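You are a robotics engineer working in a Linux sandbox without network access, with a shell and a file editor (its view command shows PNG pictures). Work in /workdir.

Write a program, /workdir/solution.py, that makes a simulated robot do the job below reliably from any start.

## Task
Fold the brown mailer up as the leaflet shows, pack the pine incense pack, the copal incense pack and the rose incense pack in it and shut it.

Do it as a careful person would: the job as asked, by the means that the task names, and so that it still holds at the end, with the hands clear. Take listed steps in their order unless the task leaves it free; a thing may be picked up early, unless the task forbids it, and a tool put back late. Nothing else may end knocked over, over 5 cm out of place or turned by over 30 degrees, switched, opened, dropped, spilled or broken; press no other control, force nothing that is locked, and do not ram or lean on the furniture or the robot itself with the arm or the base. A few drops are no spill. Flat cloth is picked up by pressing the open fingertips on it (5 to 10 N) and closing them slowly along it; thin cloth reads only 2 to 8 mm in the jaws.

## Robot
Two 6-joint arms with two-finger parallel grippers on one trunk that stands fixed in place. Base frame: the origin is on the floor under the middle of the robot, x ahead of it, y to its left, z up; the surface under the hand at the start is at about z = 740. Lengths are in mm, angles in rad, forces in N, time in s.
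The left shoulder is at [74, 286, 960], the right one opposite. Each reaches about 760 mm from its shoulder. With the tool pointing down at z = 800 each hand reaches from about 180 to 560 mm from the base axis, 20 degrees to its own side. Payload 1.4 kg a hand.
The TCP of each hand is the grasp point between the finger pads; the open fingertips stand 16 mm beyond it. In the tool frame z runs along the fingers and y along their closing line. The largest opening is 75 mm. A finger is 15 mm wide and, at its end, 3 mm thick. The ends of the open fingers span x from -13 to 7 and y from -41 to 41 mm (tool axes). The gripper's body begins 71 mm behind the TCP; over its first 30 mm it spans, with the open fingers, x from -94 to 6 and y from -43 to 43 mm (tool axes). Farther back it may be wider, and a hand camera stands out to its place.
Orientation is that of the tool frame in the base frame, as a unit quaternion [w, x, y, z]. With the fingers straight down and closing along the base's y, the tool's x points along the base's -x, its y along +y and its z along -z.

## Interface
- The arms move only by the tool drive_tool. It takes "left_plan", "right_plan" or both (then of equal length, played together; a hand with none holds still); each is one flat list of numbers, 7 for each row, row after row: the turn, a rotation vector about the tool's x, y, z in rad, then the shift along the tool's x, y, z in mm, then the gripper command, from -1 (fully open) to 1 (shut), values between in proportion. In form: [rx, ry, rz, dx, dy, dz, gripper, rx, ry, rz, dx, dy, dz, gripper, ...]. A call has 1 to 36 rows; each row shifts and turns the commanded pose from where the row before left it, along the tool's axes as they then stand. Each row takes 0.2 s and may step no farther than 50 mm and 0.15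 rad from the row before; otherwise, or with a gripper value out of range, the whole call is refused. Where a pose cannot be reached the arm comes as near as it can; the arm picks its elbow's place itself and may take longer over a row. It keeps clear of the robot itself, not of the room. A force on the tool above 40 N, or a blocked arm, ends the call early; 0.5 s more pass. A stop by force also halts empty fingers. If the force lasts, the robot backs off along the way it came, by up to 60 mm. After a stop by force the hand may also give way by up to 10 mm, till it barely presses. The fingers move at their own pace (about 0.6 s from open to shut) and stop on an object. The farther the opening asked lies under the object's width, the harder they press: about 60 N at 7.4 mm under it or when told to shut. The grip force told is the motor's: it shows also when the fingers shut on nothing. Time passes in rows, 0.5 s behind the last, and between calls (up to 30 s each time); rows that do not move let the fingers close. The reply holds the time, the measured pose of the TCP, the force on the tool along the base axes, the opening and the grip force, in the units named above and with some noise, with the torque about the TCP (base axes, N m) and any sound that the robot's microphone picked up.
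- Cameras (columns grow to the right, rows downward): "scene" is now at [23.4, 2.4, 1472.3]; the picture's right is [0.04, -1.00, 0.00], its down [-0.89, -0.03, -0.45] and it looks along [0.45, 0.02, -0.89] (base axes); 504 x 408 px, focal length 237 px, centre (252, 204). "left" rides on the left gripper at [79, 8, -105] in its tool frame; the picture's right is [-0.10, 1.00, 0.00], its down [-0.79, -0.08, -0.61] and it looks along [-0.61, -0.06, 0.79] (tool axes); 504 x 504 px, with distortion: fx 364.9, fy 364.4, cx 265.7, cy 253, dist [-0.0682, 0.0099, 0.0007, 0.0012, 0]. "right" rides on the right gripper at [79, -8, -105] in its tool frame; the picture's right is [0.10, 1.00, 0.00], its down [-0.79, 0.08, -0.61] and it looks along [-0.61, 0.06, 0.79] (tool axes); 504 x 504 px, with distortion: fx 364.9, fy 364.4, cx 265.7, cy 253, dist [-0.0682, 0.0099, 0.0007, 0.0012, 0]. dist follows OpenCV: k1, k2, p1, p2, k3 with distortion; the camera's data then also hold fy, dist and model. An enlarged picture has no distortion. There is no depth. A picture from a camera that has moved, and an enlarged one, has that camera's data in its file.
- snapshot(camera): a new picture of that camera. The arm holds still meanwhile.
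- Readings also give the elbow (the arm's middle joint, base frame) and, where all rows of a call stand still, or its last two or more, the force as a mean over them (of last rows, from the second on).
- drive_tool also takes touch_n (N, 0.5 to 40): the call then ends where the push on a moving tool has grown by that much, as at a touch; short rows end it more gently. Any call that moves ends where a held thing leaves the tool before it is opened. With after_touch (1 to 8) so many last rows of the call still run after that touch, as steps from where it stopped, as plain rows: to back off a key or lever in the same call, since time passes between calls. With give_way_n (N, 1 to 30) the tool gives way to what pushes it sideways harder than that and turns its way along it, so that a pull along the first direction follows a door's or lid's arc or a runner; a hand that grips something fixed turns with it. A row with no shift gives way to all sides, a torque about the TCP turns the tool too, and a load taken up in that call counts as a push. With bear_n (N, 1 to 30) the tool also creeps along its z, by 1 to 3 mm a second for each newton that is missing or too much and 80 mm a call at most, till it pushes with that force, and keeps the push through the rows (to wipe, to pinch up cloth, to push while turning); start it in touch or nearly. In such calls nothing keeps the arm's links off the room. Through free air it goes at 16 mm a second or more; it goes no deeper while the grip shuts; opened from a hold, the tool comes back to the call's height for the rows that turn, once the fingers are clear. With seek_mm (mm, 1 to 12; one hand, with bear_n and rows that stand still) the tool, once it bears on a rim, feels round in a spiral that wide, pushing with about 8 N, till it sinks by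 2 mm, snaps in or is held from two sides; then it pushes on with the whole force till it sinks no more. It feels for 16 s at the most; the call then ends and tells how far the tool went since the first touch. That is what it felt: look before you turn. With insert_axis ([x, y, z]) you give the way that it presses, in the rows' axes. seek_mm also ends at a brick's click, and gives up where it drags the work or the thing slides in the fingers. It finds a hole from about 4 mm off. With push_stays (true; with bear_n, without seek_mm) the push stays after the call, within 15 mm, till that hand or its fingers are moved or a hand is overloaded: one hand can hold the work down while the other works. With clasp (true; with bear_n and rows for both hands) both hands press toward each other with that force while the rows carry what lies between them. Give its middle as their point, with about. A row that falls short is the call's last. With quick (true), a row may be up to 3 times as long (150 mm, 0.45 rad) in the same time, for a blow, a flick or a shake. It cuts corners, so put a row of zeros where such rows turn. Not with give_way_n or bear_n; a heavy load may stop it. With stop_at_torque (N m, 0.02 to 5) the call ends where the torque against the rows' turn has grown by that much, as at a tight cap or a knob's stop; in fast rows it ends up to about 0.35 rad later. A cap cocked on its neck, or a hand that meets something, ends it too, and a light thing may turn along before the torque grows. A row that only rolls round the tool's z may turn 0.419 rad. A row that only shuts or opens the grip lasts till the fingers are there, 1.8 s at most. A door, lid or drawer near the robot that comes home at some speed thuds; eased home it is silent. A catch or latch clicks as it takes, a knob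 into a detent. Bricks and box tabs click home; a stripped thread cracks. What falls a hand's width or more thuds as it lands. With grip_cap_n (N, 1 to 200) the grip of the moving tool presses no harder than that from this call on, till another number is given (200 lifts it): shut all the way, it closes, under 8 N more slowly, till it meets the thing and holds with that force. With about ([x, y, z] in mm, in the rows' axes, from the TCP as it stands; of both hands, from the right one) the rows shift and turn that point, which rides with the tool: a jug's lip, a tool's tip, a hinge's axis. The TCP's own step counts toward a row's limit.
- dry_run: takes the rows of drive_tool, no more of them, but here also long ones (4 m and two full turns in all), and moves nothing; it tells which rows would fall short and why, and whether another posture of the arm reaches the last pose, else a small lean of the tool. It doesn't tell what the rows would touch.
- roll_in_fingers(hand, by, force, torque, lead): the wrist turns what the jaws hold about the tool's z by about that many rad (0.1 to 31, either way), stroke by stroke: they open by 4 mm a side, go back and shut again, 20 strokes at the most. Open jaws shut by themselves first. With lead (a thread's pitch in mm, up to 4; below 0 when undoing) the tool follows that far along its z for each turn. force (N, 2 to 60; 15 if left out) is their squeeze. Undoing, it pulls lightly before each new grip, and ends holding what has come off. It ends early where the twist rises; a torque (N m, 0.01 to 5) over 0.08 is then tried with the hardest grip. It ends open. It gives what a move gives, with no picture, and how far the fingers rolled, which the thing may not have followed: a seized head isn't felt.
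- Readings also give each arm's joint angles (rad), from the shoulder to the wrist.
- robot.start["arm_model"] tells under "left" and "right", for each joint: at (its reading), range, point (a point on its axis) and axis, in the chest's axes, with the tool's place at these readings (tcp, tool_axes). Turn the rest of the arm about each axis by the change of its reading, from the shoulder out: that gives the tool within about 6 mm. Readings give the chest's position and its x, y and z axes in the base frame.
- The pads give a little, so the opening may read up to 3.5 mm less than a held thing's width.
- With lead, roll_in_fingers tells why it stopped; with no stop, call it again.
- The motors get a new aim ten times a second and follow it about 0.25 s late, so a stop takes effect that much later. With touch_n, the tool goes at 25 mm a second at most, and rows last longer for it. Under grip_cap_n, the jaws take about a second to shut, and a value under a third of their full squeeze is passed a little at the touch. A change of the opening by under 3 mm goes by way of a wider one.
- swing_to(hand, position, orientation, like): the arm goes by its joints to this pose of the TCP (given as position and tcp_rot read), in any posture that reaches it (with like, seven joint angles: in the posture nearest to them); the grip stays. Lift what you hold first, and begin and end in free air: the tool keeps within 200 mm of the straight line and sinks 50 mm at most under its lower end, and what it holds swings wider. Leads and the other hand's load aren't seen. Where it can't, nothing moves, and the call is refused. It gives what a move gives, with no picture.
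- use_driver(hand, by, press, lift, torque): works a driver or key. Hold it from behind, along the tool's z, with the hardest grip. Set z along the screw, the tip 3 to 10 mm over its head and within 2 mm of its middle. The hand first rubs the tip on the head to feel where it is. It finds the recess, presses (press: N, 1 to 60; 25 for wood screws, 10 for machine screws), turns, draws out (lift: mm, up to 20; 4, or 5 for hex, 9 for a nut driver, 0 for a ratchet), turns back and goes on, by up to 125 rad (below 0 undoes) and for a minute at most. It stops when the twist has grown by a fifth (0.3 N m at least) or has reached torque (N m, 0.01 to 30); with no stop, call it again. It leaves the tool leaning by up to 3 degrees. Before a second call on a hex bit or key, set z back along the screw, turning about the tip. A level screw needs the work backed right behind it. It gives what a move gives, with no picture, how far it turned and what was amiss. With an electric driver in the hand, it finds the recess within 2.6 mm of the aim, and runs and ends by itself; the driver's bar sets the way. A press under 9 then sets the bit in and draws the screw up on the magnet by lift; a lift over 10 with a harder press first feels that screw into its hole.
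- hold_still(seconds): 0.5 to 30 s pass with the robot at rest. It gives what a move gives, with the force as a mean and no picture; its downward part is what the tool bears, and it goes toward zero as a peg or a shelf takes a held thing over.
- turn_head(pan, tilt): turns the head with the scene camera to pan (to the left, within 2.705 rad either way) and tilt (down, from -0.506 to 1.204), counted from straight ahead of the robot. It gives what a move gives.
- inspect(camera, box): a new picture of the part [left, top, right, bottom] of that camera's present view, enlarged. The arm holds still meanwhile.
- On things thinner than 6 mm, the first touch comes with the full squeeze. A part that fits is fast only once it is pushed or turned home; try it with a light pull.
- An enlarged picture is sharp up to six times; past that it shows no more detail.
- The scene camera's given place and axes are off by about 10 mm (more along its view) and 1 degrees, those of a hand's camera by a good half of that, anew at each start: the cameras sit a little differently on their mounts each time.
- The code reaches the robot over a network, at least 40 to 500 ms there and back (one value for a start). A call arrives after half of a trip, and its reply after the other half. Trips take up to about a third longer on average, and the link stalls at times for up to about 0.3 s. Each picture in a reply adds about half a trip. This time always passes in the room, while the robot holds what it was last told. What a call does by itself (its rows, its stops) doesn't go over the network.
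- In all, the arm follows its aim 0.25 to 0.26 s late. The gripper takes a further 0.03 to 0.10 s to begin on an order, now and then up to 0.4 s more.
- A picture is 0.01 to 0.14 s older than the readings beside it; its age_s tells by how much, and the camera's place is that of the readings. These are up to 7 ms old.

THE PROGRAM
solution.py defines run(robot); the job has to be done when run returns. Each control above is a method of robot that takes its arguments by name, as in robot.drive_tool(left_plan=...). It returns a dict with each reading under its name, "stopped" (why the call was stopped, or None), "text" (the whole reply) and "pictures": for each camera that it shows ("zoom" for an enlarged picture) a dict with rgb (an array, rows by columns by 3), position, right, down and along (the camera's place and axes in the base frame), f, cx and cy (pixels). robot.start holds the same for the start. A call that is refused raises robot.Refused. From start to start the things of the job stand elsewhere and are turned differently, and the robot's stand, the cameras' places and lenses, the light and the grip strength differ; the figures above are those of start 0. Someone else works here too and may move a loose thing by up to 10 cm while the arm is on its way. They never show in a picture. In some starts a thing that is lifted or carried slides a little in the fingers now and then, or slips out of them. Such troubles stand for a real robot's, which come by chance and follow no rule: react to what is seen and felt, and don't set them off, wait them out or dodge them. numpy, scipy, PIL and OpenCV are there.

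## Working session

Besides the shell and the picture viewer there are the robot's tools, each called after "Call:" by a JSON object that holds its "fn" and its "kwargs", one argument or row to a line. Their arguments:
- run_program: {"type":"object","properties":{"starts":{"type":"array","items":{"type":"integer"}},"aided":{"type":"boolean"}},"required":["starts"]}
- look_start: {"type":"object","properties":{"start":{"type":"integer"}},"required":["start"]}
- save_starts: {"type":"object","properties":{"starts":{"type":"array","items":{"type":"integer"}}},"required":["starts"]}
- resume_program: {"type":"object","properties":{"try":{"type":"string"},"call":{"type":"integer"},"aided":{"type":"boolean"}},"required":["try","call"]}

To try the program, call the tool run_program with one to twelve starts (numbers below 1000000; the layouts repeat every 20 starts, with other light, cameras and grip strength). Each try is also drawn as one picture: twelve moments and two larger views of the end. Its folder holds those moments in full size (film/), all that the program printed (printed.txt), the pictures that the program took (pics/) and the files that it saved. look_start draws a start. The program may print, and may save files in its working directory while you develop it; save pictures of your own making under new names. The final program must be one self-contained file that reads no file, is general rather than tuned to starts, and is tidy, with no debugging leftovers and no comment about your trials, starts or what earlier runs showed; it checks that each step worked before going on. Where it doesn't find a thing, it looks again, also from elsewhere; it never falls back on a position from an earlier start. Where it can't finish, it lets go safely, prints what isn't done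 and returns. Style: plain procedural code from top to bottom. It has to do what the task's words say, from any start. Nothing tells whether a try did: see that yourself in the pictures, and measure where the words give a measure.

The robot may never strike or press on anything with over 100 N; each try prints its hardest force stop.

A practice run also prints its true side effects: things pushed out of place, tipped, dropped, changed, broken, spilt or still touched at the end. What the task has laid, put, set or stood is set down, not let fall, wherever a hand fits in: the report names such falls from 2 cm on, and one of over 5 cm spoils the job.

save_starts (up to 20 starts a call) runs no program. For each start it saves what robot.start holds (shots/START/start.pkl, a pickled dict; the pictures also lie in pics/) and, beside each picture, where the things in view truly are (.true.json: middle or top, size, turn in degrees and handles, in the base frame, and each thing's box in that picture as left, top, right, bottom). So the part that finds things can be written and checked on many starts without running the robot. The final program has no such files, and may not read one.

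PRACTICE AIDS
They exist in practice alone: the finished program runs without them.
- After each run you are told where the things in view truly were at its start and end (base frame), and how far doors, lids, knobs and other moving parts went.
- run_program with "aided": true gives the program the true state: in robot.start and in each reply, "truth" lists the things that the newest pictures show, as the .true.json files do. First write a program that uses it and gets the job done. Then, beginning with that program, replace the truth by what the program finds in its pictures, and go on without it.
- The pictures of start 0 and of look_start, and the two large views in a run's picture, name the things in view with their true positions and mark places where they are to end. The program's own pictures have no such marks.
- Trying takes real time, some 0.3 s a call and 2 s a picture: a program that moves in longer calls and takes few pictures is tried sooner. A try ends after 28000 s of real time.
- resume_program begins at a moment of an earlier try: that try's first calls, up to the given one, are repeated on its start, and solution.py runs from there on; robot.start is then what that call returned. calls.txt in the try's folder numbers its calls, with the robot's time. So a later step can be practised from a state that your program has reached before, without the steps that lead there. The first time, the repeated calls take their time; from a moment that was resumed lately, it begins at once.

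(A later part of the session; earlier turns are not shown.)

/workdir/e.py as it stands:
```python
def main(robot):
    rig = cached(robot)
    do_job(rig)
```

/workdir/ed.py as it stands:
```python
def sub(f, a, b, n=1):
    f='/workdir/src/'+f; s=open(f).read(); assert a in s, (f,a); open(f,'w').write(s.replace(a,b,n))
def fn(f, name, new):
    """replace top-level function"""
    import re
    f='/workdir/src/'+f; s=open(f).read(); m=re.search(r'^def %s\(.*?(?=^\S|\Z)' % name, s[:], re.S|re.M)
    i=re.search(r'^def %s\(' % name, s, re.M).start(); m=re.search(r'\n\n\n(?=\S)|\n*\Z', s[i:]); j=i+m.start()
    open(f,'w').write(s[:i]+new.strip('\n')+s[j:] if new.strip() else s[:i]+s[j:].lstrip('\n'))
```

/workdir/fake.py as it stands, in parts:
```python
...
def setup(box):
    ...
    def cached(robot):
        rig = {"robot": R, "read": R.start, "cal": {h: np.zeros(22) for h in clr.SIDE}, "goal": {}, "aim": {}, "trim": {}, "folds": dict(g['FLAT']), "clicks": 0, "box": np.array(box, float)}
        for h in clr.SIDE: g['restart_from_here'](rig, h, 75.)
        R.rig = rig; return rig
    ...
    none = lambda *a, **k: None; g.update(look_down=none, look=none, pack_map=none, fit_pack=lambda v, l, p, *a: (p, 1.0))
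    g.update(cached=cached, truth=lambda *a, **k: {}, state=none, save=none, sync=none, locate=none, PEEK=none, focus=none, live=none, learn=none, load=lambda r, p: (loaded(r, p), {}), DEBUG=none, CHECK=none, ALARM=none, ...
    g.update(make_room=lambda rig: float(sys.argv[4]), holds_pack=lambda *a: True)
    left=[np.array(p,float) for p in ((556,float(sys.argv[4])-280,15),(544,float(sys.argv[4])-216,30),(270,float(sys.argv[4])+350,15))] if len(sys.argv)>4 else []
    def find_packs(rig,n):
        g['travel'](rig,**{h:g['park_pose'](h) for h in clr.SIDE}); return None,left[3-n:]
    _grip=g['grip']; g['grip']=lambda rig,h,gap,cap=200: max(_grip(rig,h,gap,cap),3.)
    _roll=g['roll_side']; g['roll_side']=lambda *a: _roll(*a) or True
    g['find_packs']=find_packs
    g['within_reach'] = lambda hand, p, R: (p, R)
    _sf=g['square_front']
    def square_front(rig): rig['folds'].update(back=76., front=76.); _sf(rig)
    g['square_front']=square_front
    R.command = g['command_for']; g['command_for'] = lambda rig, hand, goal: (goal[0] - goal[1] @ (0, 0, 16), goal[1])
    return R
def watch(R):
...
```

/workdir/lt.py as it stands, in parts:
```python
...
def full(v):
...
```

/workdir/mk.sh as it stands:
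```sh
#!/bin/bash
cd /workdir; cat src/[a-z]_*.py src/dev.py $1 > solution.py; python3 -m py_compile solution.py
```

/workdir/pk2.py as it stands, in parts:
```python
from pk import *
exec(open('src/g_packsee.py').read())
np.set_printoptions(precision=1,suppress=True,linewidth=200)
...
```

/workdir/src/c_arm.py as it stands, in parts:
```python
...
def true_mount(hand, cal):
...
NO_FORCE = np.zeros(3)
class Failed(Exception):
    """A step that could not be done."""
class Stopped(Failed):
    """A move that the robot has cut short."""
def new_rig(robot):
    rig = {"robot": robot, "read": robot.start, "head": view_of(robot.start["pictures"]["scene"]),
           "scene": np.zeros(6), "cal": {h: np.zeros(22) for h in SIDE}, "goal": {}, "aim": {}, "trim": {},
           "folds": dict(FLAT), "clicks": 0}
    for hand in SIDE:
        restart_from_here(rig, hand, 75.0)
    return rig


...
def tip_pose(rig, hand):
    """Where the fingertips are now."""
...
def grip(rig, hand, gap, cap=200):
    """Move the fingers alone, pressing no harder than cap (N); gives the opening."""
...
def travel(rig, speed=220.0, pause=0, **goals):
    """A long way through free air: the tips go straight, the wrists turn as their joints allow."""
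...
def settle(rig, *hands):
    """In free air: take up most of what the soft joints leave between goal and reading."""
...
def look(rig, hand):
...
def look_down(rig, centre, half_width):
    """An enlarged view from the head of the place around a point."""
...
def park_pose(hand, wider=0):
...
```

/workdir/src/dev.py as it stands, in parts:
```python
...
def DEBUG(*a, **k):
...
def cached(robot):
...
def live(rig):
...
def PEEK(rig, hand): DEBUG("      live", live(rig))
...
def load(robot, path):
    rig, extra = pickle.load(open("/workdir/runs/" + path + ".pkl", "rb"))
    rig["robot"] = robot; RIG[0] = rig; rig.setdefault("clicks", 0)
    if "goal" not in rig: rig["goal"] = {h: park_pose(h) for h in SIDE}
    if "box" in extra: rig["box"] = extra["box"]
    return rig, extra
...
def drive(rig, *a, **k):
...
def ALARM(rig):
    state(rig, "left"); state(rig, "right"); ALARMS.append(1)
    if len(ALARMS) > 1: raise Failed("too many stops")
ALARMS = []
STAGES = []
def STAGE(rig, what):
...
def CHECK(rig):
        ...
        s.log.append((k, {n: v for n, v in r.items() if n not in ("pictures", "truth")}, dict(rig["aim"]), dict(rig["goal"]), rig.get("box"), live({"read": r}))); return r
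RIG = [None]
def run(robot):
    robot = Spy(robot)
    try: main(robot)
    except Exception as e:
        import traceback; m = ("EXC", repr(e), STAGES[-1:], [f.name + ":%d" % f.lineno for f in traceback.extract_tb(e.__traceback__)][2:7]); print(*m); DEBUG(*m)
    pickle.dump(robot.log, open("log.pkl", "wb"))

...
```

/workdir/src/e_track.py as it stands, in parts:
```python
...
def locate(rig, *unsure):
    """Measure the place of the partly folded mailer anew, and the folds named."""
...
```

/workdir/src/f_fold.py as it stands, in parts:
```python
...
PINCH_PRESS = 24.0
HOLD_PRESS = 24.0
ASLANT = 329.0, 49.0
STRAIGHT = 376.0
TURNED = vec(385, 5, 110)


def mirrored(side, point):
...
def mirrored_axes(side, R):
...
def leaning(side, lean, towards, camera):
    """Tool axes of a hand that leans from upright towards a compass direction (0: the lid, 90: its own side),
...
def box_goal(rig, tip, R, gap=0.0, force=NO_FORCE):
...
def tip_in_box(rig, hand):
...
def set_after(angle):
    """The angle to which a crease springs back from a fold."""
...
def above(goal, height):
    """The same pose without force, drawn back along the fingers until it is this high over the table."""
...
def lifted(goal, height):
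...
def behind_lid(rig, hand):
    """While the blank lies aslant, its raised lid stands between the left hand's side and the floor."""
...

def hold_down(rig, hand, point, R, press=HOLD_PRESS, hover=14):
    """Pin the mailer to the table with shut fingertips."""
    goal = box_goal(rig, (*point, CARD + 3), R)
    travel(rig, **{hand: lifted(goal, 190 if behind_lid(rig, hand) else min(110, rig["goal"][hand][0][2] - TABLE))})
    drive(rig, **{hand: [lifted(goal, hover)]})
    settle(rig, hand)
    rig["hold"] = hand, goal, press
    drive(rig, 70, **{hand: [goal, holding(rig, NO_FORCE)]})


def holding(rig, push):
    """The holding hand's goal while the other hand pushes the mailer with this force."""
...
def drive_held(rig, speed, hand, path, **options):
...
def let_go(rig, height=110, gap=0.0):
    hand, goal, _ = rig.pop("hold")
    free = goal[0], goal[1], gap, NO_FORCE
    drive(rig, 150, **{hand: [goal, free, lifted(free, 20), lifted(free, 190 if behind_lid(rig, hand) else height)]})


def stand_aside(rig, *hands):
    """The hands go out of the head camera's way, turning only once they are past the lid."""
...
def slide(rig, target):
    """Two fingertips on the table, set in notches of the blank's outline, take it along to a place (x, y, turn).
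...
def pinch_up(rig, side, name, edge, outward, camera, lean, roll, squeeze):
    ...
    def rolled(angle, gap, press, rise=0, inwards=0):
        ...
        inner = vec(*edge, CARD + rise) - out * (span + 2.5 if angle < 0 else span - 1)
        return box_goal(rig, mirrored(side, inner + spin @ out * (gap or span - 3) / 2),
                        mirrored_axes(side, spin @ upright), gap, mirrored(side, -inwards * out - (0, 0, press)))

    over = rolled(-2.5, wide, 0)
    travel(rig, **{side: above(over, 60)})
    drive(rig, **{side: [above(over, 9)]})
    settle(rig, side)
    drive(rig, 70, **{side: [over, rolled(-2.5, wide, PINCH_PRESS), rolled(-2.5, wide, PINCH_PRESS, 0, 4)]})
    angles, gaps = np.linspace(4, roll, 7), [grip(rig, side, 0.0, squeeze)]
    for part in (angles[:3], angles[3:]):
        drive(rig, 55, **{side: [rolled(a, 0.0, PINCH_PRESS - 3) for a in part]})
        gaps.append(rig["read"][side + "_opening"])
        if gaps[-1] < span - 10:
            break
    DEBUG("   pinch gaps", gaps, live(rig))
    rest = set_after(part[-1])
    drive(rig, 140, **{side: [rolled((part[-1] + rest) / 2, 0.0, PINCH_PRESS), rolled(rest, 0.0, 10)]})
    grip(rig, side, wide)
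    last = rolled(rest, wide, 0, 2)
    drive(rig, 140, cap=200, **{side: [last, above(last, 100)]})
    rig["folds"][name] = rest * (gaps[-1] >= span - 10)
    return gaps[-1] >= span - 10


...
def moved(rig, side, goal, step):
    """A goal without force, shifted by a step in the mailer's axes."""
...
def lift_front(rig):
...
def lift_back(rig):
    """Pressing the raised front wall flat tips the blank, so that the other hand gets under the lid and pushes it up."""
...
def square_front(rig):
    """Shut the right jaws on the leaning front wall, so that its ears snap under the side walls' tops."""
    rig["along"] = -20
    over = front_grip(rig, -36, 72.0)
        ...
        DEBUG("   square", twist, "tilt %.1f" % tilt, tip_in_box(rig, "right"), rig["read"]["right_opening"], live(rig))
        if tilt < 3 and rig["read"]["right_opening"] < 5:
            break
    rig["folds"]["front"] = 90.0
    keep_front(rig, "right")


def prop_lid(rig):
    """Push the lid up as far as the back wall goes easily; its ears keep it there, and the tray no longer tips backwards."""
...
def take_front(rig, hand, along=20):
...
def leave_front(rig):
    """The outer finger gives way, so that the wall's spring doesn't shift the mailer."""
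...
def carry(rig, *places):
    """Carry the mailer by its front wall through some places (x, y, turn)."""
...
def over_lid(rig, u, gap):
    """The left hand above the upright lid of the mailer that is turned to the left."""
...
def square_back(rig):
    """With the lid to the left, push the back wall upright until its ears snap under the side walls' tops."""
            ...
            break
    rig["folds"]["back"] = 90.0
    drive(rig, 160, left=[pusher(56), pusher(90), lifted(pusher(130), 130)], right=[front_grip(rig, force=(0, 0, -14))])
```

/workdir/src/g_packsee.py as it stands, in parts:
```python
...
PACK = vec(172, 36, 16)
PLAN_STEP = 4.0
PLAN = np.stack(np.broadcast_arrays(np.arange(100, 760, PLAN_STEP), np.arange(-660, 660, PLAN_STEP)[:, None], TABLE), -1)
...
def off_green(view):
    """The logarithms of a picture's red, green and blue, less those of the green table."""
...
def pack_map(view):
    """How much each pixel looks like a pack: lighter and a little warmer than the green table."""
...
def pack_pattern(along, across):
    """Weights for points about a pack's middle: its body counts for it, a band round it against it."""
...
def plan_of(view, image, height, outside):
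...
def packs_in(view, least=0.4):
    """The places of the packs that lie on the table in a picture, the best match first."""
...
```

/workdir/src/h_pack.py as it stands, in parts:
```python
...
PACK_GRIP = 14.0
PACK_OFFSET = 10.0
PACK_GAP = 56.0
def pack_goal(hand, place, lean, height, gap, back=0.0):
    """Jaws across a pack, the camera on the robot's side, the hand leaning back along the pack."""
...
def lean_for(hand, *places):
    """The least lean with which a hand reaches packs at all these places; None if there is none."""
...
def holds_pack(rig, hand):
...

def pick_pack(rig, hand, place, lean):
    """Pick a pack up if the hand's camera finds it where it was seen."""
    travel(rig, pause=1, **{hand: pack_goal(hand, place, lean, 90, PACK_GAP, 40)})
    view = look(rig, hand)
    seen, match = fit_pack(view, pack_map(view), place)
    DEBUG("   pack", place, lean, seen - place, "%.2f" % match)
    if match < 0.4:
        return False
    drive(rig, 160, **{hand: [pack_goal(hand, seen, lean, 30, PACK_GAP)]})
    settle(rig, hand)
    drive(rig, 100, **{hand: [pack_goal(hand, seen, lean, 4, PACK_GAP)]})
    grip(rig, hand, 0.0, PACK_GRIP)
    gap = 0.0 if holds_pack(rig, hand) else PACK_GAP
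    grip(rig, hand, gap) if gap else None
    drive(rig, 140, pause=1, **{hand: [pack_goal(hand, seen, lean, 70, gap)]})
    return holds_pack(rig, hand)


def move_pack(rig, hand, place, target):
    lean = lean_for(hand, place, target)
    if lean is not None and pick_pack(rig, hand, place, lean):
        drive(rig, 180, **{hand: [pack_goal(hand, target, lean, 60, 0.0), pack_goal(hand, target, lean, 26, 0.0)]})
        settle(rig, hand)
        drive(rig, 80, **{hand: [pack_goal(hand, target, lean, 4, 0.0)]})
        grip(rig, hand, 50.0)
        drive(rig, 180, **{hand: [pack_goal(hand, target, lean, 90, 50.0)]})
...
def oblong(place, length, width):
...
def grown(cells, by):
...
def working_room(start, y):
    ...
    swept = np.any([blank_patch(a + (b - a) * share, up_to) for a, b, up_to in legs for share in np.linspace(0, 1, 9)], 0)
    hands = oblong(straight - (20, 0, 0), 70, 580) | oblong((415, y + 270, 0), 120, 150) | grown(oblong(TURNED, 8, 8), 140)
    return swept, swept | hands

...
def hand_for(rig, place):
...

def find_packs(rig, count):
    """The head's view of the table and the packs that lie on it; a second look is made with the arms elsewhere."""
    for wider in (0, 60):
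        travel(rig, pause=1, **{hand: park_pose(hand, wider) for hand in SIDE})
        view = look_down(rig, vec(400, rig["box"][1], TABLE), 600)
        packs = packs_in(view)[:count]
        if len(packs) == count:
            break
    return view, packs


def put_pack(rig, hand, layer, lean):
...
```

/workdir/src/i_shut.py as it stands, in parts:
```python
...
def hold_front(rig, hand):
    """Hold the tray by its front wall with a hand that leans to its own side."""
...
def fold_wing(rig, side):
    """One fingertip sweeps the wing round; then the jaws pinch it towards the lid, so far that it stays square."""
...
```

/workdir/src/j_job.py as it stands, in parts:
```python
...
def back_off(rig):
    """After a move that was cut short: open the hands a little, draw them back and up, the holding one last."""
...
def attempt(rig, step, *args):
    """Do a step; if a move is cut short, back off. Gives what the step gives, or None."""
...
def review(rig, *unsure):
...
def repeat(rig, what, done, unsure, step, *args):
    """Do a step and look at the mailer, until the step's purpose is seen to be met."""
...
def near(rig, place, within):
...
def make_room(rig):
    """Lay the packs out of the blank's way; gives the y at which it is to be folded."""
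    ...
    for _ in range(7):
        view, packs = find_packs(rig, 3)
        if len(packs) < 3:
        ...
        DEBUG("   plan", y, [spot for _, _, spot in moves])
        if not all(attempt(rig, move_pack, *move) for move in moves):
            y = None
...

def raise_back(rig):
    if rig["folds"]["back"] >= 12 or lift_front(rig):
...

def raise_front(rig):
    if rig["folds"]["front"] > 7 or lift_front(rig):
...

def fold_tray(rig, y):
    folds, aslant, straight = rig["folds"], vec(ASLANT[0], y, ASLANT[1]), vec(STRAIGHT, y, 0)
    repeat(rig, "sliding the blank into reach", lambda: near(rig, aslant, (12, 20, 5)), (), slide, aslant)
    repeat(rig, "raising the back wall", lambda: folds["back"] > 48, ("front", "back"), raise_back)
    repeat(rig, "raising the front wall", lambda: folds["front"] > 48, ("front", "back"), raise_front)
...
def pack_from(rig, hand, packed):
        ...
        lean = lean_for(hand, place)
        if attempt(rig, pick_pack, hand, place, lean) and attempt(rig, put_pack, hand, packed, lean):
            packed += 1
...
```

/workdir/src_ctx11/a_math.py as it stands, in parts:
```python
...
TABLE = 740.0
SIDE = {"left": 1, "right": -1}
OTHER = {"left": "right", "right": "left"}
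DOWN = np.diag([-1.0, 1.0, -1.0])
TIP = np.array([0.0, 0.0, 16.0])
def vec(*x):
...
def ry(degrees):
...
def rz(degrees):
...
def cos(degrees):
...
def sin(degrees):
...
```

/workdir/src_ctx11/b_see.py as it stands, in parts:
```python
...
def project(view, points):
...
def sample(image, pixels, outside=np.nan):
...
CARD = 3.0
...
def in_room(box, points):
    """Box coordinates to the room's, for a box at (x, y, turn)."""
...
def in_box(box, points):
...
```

```bash
cd /workdir && cp -r src src_073 && cat > p1.py <<'E'
from ed import *
# ---- seeing packs
fn('g_packsee.py','fit_pack','''def pack_points(view, place):
    """The pixels of a pack and of a band round it, and how far along and across the pack they lie."""
    along, across = np.meshgrid(np.arange(-104, 105, 2.0), np.arange(-30, 31, 2.0))
    return project(view, in_room(place, np.stack([along, across, np.full(along.shape, PACK[2] / 2)], -1))), along, across


def fit_pack(view, likeness, place):
    """The place near a guess where a pack matches the picture best, and how well it does."""
    pattern = pack_pattern(*pack_points(view, place)[1:])

    def match(place):
        return (sample(likeness, pack_points(view, place)[0], 0.3) * pattern).sum()

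    for scale in (7, 3, 1.5, 0.7, 0.3):
        for step in (np.r_[rz(place[2])[:2, 0], 0], np.r_[rz(place[2])[:2, 1], 0] * min(3 / scale, 1), vec(0, 0, 0.7) * min(3 / scale, 1)):
            place = max((place + step * scale * move for move in (0, -1, 1, -2, 2)), key=match)
    return place, match(place)


def standing_out(view, likeness, place):
    """How well something that matches a pack is set off on all four sides, as parts of other things are not."""
    pixels, along, across = pack_points(view, place)
    body = pack_pattern(along, across) > 0
    seen, pale = sample(likeness, pixels, 0.3), sample(view["rgb"].min(-1).astype(np.float32), pixels, 0)
    sides = [~body & side for side in (along > 88, along < -88, across > 20, across < -20)]
    beyond = sample(likeness, project(view, in_room(place, [[[(end * x, y, 8) for y in (-6, 0, 6)] for x in range(88, 136, 4)] for end in (-1, 1)])), 0)
    if max(pale[side].mean() for side in sides) > 0.84 * pale[body].mean() or beyond.max(2).min(1).max() > 0.42:
        return -1.0
    return seen[body].mean() - max(seen[side].mean() for side in sides)
''')
fn('g_packsee.py','packs_in','''def packs_in(view, known):
    """The places of the packs in a picture, the best match first; one that lies at a known place needn't stand out."""
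    likeness = pack_map(view)
    plan = plan_of(view, likeness, PACK[2] / 2, 0.3)
    x, y = np.meshgrid(*[np.arange(-108, 109, PLAN_STEP)] * 2)
    turns = np.arange(-90, 90, 5.0)
    matches = np.array([cv2.filter2D(plan, -1, pack_pattern(x * cos(a) + y * sin(a), y * cos(a) - x * sin(a)).astype(np.float32))
                        for a in turns])
    found = []
    while matches.max() > 0.3 and len(found) < 10:
        k, row, column = np.unravel_index(matches.argmax(), matches.shape)
        guess = vec(*PLAN[row, column, :2], turns[k])
        place, match = fit_pack(view, likeness, guess)
        familiar = any((abs(in_box(other, (*place[:2], 0))[:2]) < (30, 12)).all() for other in known)
        found.append((place, (match + (0.55 if familiar else standing_out(view, likeness, place))) / 2))
        for spent in (guess, place):
            matches[:, (abs(in_box(spent, PLAN)[..., :2]) < (110, 27)).all(-1)] = 0
    DEBUG("   packs", *["%s %.2f" % pack for pack in found if pack[1] > 0.25])
    return [place for place, match in sorted(found, key=lambda pack: -pack[1]) if match > 0.4]


def next_pack(view, packs):
    """Pine, then copal, then rose: of their paper bands copal's is the bluest and rose's the reddest."""
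    red, _, blue = off_green(view)

    def redness(place):
        pixels, along, across = pack_points(view, place)
        return np.percentile(sample(red - blue, pixels, 1)[(abs(along) < 72) & (abs(across) < 9)], 12)

    return sorted(packs, key=redness)[len(packs) == 3]
''')
# ---- moving packs
fn('h_pack.py','pick_pack','''def pick_pack(rig, hand, place, lean):
    """Pick a pack up if the hand's camera finds it where it was seen."""
    travel(rig, pause=1, **{hand: pack_goal(hand, place, lean, 90, PACK_GAP, 40)})
    view = look(rig, hand)
    seen, match = fit_pack(view, pack_map(view), place)
    DEBUG("   pack", place, lean, seen - place, "%.2f" % match)
    if match < 0.4 or abs(seen - place).max() > 20:
        return False
    drive(rig, 160, **{hand: [pack_goal(hand, seen, lean, 30, PACK_GAP)]})
    settle(rig, hand)
    drive(rig, 100, **{hand: [pack_goal(hand, seen, lean, 4, PACK_GAP)]})
    grip(rig, hand, 0.0, PACK_GRIP)
    gap = 0.0 if holds_pack(rig, hand) else PACK_GAP
    drive(rig, 140, pause=1, **{hand: [pack_goal(hand, seen, lean, height, gap) for height in (4, 70)]})
    return holds_pack(rig, hand)


def lay_pack(rig, hand, place, lean):
    drive(rig, 180, **{hand: [pack_goal(hand, place, lean, 60, 0.0), pack_goal(hand, place, lean, 26, 0.0)]})
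    settle(rig, hand)
    drive(rig, 80, **{hand: [pack_goal(hand, place, lean, 4, 0.0)]})
    grip(rig, hand, 50.0)
    drive(rig, 180, **{hand: [pack_goal(hand, place, lean, 90, 50.0)]})
    rig["packs"].append(place)
''')
fn('h_pack.py','move_pack','''def move_pack(rig, hand, place, target):
    lean = lean_for(hand, place, target)
    if lean is not None and pick_pack(rig, hand, place, lean):
        lay_pack(rig, hand, target, lean)
        return True
''')
fn('h_pack.py','find_packs','''def find_packs(rig, count):
    """The head's view of the table and the packs that lie outside the mailer; a second look is made with the arms elsewhere."""
    for wider in (0, 60):
        travel(rig, pause=1, **{hand: park_pose(hand, wider) for hand in SIDE})
        view = look_down(rig, vec(400, rig["box"][1], TABLE), 600)
        packs = [place for place in packs_in(view, rig["packs"]) if (abs(in_box(rig["box"], (*place[:2], 0))[:2]) > (85, 135)).any()][:count]
        if len(packs) == count:
            rig["packs"] = list(packs)
            break
    return view, packs
''')
fn('h_pack.py','put_pack','''def slid_in_hand(rig, hand, lean):
    """How far a held pack has slid away from the camera, along its length."""
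    tip, R, _, _ = pack_goal(hand, vec(0, 0, 0), lean, 4, 0.0)
    place, axes = true_mount(hand, rig["cal"][hand])
    view = dict(look(rig, hand), p=tip + R @ (place - TIP), R=R @ axes)
    seen, match = fit_pack(view, pack_map(view), vec(0, 0, 0))
    DEBUG("   in hand", seen, "%.2f" % match)
    return seen[0] * (match > 0.35)


def in_tray(rig, hand, lean, along, height, gap=0.0, press=0):
    """Jaws across the tray; the hand leans towards the front wall, so that its wrist keeps clear of the upright lid."""
    R = mirrored_axes(hand, ry(-19) @ rz(-90) @ ry(-lean) @ DOWN)
    return box_goal(rig, mirrored(hand, (5, along, height)), R, gap, vec(0, 0, -press))


def put_pack(rig, hand, place, lean, layer):
    """Take a held pack round the lid's wing and lay it on those in the tray; if the way is barred, back where it was."""
    level = np.clip(lean, -8, 16)
    low, high = CARD + PACK[2] * layer + (15, 11, 11)[layer], 108 + 80 * sin(abs(lean - level))
    u, v, _ = in_box(rig["box"], rig["goal"][hand][0])
    start = lifted(rig["goal"][hand], 100)
    clear = moved(rig, hand, start, (0, max(290 - abs(v), 0) * (u > -70), 0))
    beside = moved(rig, hand, above(in_tray(rig, hand, level, 0, low), high), (-40, 270, 0))
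    try:
        drive(rig, 180, **{hand: [start, clear]})
        travel(rig, 180, 1, **{hand: beside})
        if not holds_pack(rig, hand):
            return False
        inside = in_tray(rig, hand, level, slid_in_hand(rig, hand, lean) - PACK_OFFSET, low)
        drive(rig, 160, **{hand: [moved(rig, hand, above(inside, high), (-25, 0, 0)), above(inside, high)]})
        settle(rig, hand)
        if not holds_pack(rig, hand):
            drive(rig, 180, **{hand: [beside]})
            return False
        drive(rig, 90, **{hand: [inside]})
    except Stopped:
        drive(rig, 120, **{hand: [lifted(rig["goal"][hand], high), beside, clear]})
        lay_pack(rig, hand, place, lean)
        return False
    DEBUG("   put", tip_in_box(rig, hand), rig["read"][hand + "_opening"], live(rig))
    held = holds_pack(rig, hand)
    grip(rig, hand, 43.0)
    out = above(rig["goal"][hand], 104)
    drive(rig, 140, **{hand: [out, moved(rig, hand, out, (-40, 0, 0)), moved(rig, hand, out, (-50, 200, 20))]})
    return held


def packs_in_tray(rig):
    """Count the packs in the tray by the height at which a fingertip meets them."""
    over = above(in_tray(rig, "left", 0, 0, 56), 104)
    beside = moved(rig, "left", over, (-40, 220, 0))
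    travel(rig, left=beside)
    drive(rig, 180, left=[moved(rig, "left", over, (-25, 0, 0)), over])
    for count in (3, 2, 1, 0):
        drive(rig, 50, left=[in_tray(rig, "left", 0, 0, max(PACK[2] * count - 6, 4))])
        if tip_in_box(rig, "left")[2] > PACK[2] * count - 2 and rig["read"]["left_force"][2] > 4:
            break
    drive(rig, 140, left=[over, moved(rig, "left", over, (-40, 0, 0)), beside])
    return count
''')
sub('h_pack.py','| grown(oblong(TURNED, 8, 8), 140)','| grown(oblong(TURNED, 8, 8), 140)\n    hands |= oblong(PACKING + (60, 0, 0), 190, 400)')
sub('f_fold.py','TURNED = vec(385, 5, 110)','TURNED = vec(385, 5, 110)\nPACKING = vec(384, 0, -4)')
sub('c_arm.py','"clicks": 0}','"clicks": 0, "packs": []}')
# ---- holding at a height, pinch
fn('f_fold.py','hold_down','''def hold_down(rig, hand, point, R, press=HOLD_PRESS, hover=14, level=CARD):
    """Pin the mailer to the table with shut fingertips."""
    goal = box_goal(rig, (*point, level + 3), R)
    travel(rig, **{hand: lifted(goal, 190 if behind_lid(rig, hand) else min(110, rig["goal"][hand][0][2] - TABLE))})
    drive(rig, **{hand: [lifted(goal, level - CARD + hover)]})
    settle(rig, hand)
    rig["hold"] = hand, goal, press
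    drive(rig, 70, **{hand: [goal, holding(rig, NO_FORCE)]})
''')
sub('f_fold.py','''    drive(rig, 150, **{hand: [goal, free, lifted(free, 20), lifted(free, 190 if behind_lid(rig, hand) else height)]})''',
'''    drive(rig, 150, **{hand: [goal, free, moved(rig, hand, free, (0, 0, 14)), lifted(free, 190 if behind_lid(rig, hand) else height)]})''')
sub('f_fold.py','''    drive(rig, 70, **{side: [over, rolled(-2.5, wide, PINCH_PRESS), rolled(-2.5, wide, PINCH_PRESS, 0, 4)]})
    angles, gaps = np.linspace(4, roll, 7), [grip(rig, side, 0.0, squeeze)]
    for part in (angles[:3], angles[3:]):
        drive(rig, 55, **{side: [rolled(a, 0.0, PINCH_PRESS - 3) for a in part]})
        gaps.append(rig["read"][side + "_opening"])
        if gaps[-1] < span - 10:
            break
    DEBUG("   pinch gaps", gaps, live(rig))
    rest = set_after(part[-1])
    drive(rig, 140, **{side: [rolled((part[-1] + rest) / 2, 0.0, PINCH_PRESS), rolled(rest, 0.0, 10)]})
    grip(rig, side, wide)
    last = rolled(rest, wide, 0, 2)
    drive(rig, 140, cap=200, **{side: [last, above(last, 100)]})
    rig["folds"][name] = rest * (gaps[-1] >= span - 10)
    return gaps[-1] >= span - 10''','''    away = rz(rig["box"][2]) @ mirrored(side, out)
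    for retry in range(4):
        drive(rig, 70, **{side: [over, above(over, 9)] * (retry > 0) + [over, rolled(-2.5, wide, PINCH_PRESS)]})
        miss = (tip_pose(rig, side)[0] - over[0]) @ away
        DEBUG("   landed %.1f" % miss)
        if -2 < miss < 4.5:
            break
        rig["trim"][side] = rig["trim"][side] - 0.8 * (miss - 1) * away
    drive(rig, 70, **{side: [rolled(-2.5, wide, PINCH_PRESS, 0, 4)]})
    angles = np.linspace(4, roll, 7)
    grip(rig, side, 0.0, squeeze)
    for part in (angles[:3], angles[3:], ()):
        DEBUG("   pinch gap", rig["read"][side + "_opening"], live(rig))
        if rig["read"][side + "_opening"] < span - 10:
            drive(rig, 140, cap=200, **{side: [above(rig["goal"][side], 10), above(over, 100)]})
            return False
        if len(part):
            drive(rig, 55, **{side: [rolled(a, 0.0, PINCH_PRESS - 3) for a in part]})
    rest = rig["folds"][name] = set_after(roll)
    drive(rig, 140, **{side: [rolled((roll + rest) / 2, 0.0, PINCH_PRESS), rolled(rest, 0.0, 10)]})
    grip(rig, side, wide)
    last = rolled(rest, wide, 0, 2)
    drive(rig, 140, cap=200, **{side: [last, above(last, 100)]})
    return True''')
sub('f_fold.py','''        if tilt < 3 and rig["read"]["right_opening"] < 5:
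            break
''','''        if tilt < 3 and 1 < rig["read"]["right_opening"] < 5:
            break
    else:
        raise Stopped("the front wall didn't snap upright")
''')
sub('f_fold.py','''    rig["folds"]["back"] = 90.0
    drive(rig, 160, left=[pusher(56)''','''    rig["folds"]["back"] = 90.0 if width < 96 else 76.0
    drive(rig, 160, left=[pusher(56)''')
# ---- shutting
s=open('src/i_shut.py').read().rstrip('\n')+'''


def press_front(rig):
    """The tuck flap has pushed the front wall out: one hand holds the lid down, the other pushes the wall upright again."""
    def pusher(u, force=0):
        return box_goal(rig, (u, -40, 56), leaning("right", 40, 160, 80), 0.0, vec(force, 0, -0.3 * force))

    hold_down(rig, "left", (-2, 50), leaning("left", 25, 80, 90), 22, level=77)
    travel(rig, right=lifted(pusher(-80), 100))
    drive(rig, 140, right=[pusher(-76)])
    settle(rig, "right")
    drive_held(rig, 50, "right", [pusher(-58, 2), pusher(-51, 11)], pause=2)
    DEBUG("   front", tip_in_box(rig, "right"), tip_in_box(rig, "left"), live(rig))
    drive_held(rig, 90, "right", [pusher(-58), pusher(-80), lifted(pusher(-85), 110)])
    let_go(rig, 130); PEEK(rig, 0)
'''
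open('src/i_shut.py','w').write(s)
E
python3 p1.py; python3 - <<'E'
import re
s=open('/workdir/src/j_job.py').read()
i=s.index('def raise_back(rig)'); j=s.index('def raise_front(rig)')
s=s[:i]+'''def raise_back(rig, place):
    if rig["folds"]["back"] < 12 and not near(rig, place, (22, 35, 9)):
        slide(rig, place)
    elif rig["folds"]["back"] >= 12 or lift_front(rig):
        stand_aside(rig, "left")
        lift_back(rig)


'''+s[j:]
s=s.replace('("front", "back"), raise_back)','("front", "back"), raise_back, aslant)')
i=s.index('def fold_tray(rig, y)')
s=s[:i]+'''def fold_walls(rig):
    y = make_room(rig)
    folds, aslant, straight = rig["folds"], vec(ASLANT[0], y, ASLANT[1]), vec(STRAIGHT, y, 0)
    repeat(rig, "sliding the blank into reach", lambda: near(rig, aslant, (12, 20, 5)), (), slide, aslant)
    repeat(rig, "raising the back wall", lambda: folds["back"] > 48, ("front", "back"), raise_back, aslant)
    repeat(rig, "raising the front wall", lambda: folds["front"] > 48, ("front", "back"), raise_front)
    repeat(rig, "turning the blank straight", lambda: near(rig, straight, (9, 20, 5)), ("front", "back"), straighten, straight)
    for side in ("right", "left"):
        repeat(rig, "raising the %s side" % side, lambda: folds[side + " inner"] > 10, (), lift_strip, side)
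    for side in SIDE:
        STAGE(rig, "folding the %s side" % side)
        if not attempt(rig, fold_side, side):
            raise Failed("the %s side wall didn't lock" % side)
        review(rig, "front", "back")


def square_walls(rig):
    if rig["folds"]["back"] < 70:
        square_front(rig)
        carry(rig, vec(350, 0, 50))
        prop_lid(rig)
        leave_front(rig)
    take_front(rig, "right")
    carry(rig, TURNED)
    square_back(rig)
    leave_front(rig)


def turn_back(rig):
    """The left hand takes the tray by its front wall, from over the lid if need be, and turns the wall towards the robot."""
    if rig["box"][2] > 30:
        travel(rig, left=over_lid(rig, 150, 28.0))
        drive(rig, 220, left=[over_lid(rig, -25, 28.0)])
    take_front(rig, "left")
    carry(rig, PACKING)
    leave_front(rig)


def square_tray(rig):
    repeat(rig, "squaring the walls", lambda: rig["folds"]["back"] > 82, (), square_walls)
    repeat(rig, "turning the tray back", lambda: near(rig, PACKING, (14, 20, 7)), (), turn_back)


def pack_all(rig):
    packed = 0
    for _ in range(9):
        STAGE(rig, "pack %d" % packed)
        view, packs = find_packs(rig, 3 - packed)
        locate(rig); CHECK(rig)
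        if len(packs) < 3 - packed:
            packed = max(packed, packs_in_tray(rig))
        if len(packs) < 3 - packed:
            raise Failed("a pack isn't seen")
        if packed < 3:
            place = next_pack(view, packs)
            hand = hand_for(rig, place)
            lean = lean_for(hand, place)
            if lean is None:
                raise Failed("a pack lies out of reach")
            if attempt(rig, pick_pack, hand, place, lean) and attempt(rig, put_pack, hand, place, lean, packed):
                packed += 1
        if packed == 3:
            return
    raise Failed("a pack could not be put in")


def bend_wing(rig, side):
    hold_front(rig, OTHER[side])
    fold_wing(rig, side)
    let_go(rig, gap=24.0)


def shut_lid(rig):
    folds = rig["folds"]
    review(rig)
    repeat(rig, "turning the tray back", lambda: near(rig, PACKING, (20, 25, 9)), (), turn_back)
    STAGE(rig, "tops")
    for side in ("right", "left"):
        attempt(rig, press_side, side)
    review(rig)
    for side in ("right", "left"):
        repeat(rig, "folding the %s wing" % side, lambda: folds[side + " wing"] > 83, (side + " wing",), bend_wing, side)
    repeat(rig, "folding the tuck flap", lambda: folds["tuck"] > 35, ("tuck",), fold_tuck)
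    repeat(rig, "lowering the lid", lambda: folds["lid"] > 60, (), lower_lid)
    STAGE(rig, "front")
    attempt(rig, press_front)
    review(rig)


JOB = (("measuring the blank", survey), ("folding the walls", fold_walls), ("squaring the tray", square_tray),
       ("packing the incense", pack_all), ("shutting the lid", shut_lid))


def run(robot):
    rig = new_rig(robot)
    for k, (_, stage) in enumerate(JOB):
        try:
            stage(rig)
        except (Failed, robot.Refused) as trouble:
            DEBUG("FAILED", trouble, WHERE(trouble))
            print("Stopped:", trouble)
            print("Not done:", ", ".join(what for what, _ in JOB[k:]))
            back_off(rig)
            return
    print("The mailer is folded, packed and shut.")
'''
open('/workdir/src/j_job.py','w').write(s)
d=open('/workdir/src/dev.py').read()
d=d.replace('''RIG = [None]
def run(robot):''','''RIG = [None]
_run, _new_rig = run, new_rig
def new_rig(robot):
    RIG[0] = _new_rig(robot); return RIG[0]
def WHERE(e):
    import traceback; return STAGES[-1:], [f.name + ":%d" % f.lineno for f in traceback.extract_tb(e.__traceback__)][1:7]
def run(robot):''').replace('if len(ALARMS) > 1: raise','if len(ALARMS) > 4: raise').replace('rig.setdefault("clicks", 0)','rig.setdefault("clicks", 0); rig.setdefault("packs", [])')
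open('/workdir/src/dev.py','w').write(d)
open('/workdir/e.py','w').write('def main(robot):\n    _run(robot)\n')
open('/workdir/ef.py','w').write('def main(robot):\n    rig = cached(robot)\n    for _, stage in JOB[1:]: stage(rig)\n')
f=open('/workdir/fake.py').read()
f=f.replace('"clicks": 0, "box"','"clicks": 0, "packs": [], "box"').replace("    g['find_packs']=find_packs\n","    g['find_packs']=find_packs; g['next_pack']=lambda v,p: p[0]; g['slid_in_hand']=lambda *a: 0.\n    _sb=g['square_back']\n    def square_back(rig): _sb(rig); rig['folds']['back']=90.\n    g['square_back']=square_back\n")
open('/workdir/fake.py','w').write(f)
E
./mk.sh ef.py && python3 fake.py 329 -40 49 0 2>&1 | cut -c1-200 | sed -n '/== squar/,$p' | head -60
```

```text
== squaring the walls 291
== squaring the walls 313
  ?? travel:627 take_front:1286 | rreach -19 J6 @14/15
  ?? take_front:1287 square_walls:1931 | rreach -19 J6 @0/1
  ?? grip:615 take_front:1290 | rreach -18 J6 @0/2
  ?? keep_front:1240 take_front:1292 | rreach -18 J6 @2/4
  ?? carry:1307 square_walls:1932 | rreach -18 J6 @2/21; rpanel -42 j5/tuck @18/21
  ?? carry:1308 square_walls:1932 | rpanel -40 j5/tuck @0/1
  ?? square_back:1326 square_walls:1933 | lreach -5 J4 @3/4
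== turning the tray back 353
  ?? carry:1307 turn_back:1943 | lpanel -18 cam/lid @10/21
== pack 0 382
== pack 1 407
== pack 2 432
== tops 461
  ?? travel:627 press_side:1667 | rpanel 1 rail/tuck @9/13
== folding the right wing 482
  ?? fold_wing:1708 bend_wing:1977 | rpanel 1 finger80/right wing @1/2
  ?? grip:615 fold_wing:1709 | rpanel 3 rail/right wing @0/2
== folding the left wing 511
  ?? travel:627 fold_wing:1704 | lreach -4 J4 @14/15
  ?? fold_wing:1705 bend_wing:1977 | lreach -4 J4 @0/1
  ?? fold_wing:1708 bend_wing:1977 | lpanel 1 finger73/left wing @1/2
  ?? grip:615 fold_wing:1709 | lpanel 3 rail/left wing @0/2
  ?? fold_wing:1711 bend_wing:1977 | lreach -6 J6 @7/8
  ?? let_go:972 bend_wing:1978 | lreach -6 J6 @0/7
  ?? stand_aside:979 review:1828 | lreach -6 J6 @0/4
  ?? travel:627 stand_aside:980 | lreach 3 J6 @0/15
== folding the tuck flap 539
  ?? fold_tuck:1730 attempt:1821 | lreach 5 J4 @5/7; lpanel 3 finger45/left wing @5/7
== lowering the lid 562
  ?? lower_lid:1777 attempt:1821 | rpanel -1 finger59/tuck @1/2
  ?? lower_lid:1777 attempt:1821 | lreach -0 J6 @1/2
  ?? lower_lid:1780 attempt:1821 | lreach -0 J6 @0/4; rpanel -2 rail/tuck @2/4
  ?? stand_aside:979 review:1828 | lreach -0 J6 @0/5
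== front 592
fake ok, 617 s, 331 calls
```

```bash
cd /workdir && python3 - <<'E'
from ed import *
sub('j_job.py','''    if rig["folds"]["back"] < 70:
        square_front''','''    if rig["box"][2] < 40 or rig["folds"]["back"] < 62:
        square_front''')
f=open('/workdir/fake.py').read()
f=f.replace("def square_front(rig): rig['folds'].update(back=76., front=76.); _sf(rig)","def square_front(rig):\n        rig['folds'].update(front=76.)\n        try: _sf(rig)\n        except g['Stopped']: rig['folds']['front']=90.; g['keep_front'](rig,'right')")
open('/workdir/fake.py','w').write(f)
E
./mk.sh ef.py && python3 fake.py 329 -40 49 0 2>&1 | cut -c1-200 | sed -n '/== squar/,/== pack 0/p;$p'; ./mk.sh e.py
```

```text
== squaring the walls 291
  ?? prop_lid:1274 square_walls:1929 | lpanel -5 rail/tuck @0/4
  ?? carry:1307 square_walls:1932 | rpanel -25 j5/tuck @14/15
  ?? square_back:1326 square_walls:1933 | lreach -4 J4 @3/4
  ?? square_back:1330 square_walls:1933 | lreach -8 J4* @1/2
== turning the tray back 366
  ?? carry:1307 turn_back:1943 | lpanel -18 cam/lid @10/21
  ?? leave_front:1300 turn_back:1944 | lpanel 3 j5/tuck @1/6
== pack 0 394
fake ok, 630 s, 340 calls
```

```bash
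cd /workdir && cat e.py && ./mk.sh e.py && wc -l solution.py src/*.py && ls runs | tail -8
```

```text
def main(robot):
    _run(robot)
  2150 solution.py
   140 src/a_math.py
   235 src/b_see.py
   279 src/c_arm.py
    83 src/d_cal.py
   135 src/dev.py
   146 src/e_track.py
   453 src/f_fold.py
   100 src/g_packsee.py
   221 src/h_pack.py
   141 src/i_shut.py
   215 src/j_job.py
  4298 total
071_start7
072_start12
072_start17
072_start2
072_start7
073_start12
073_start2
073_start7
```

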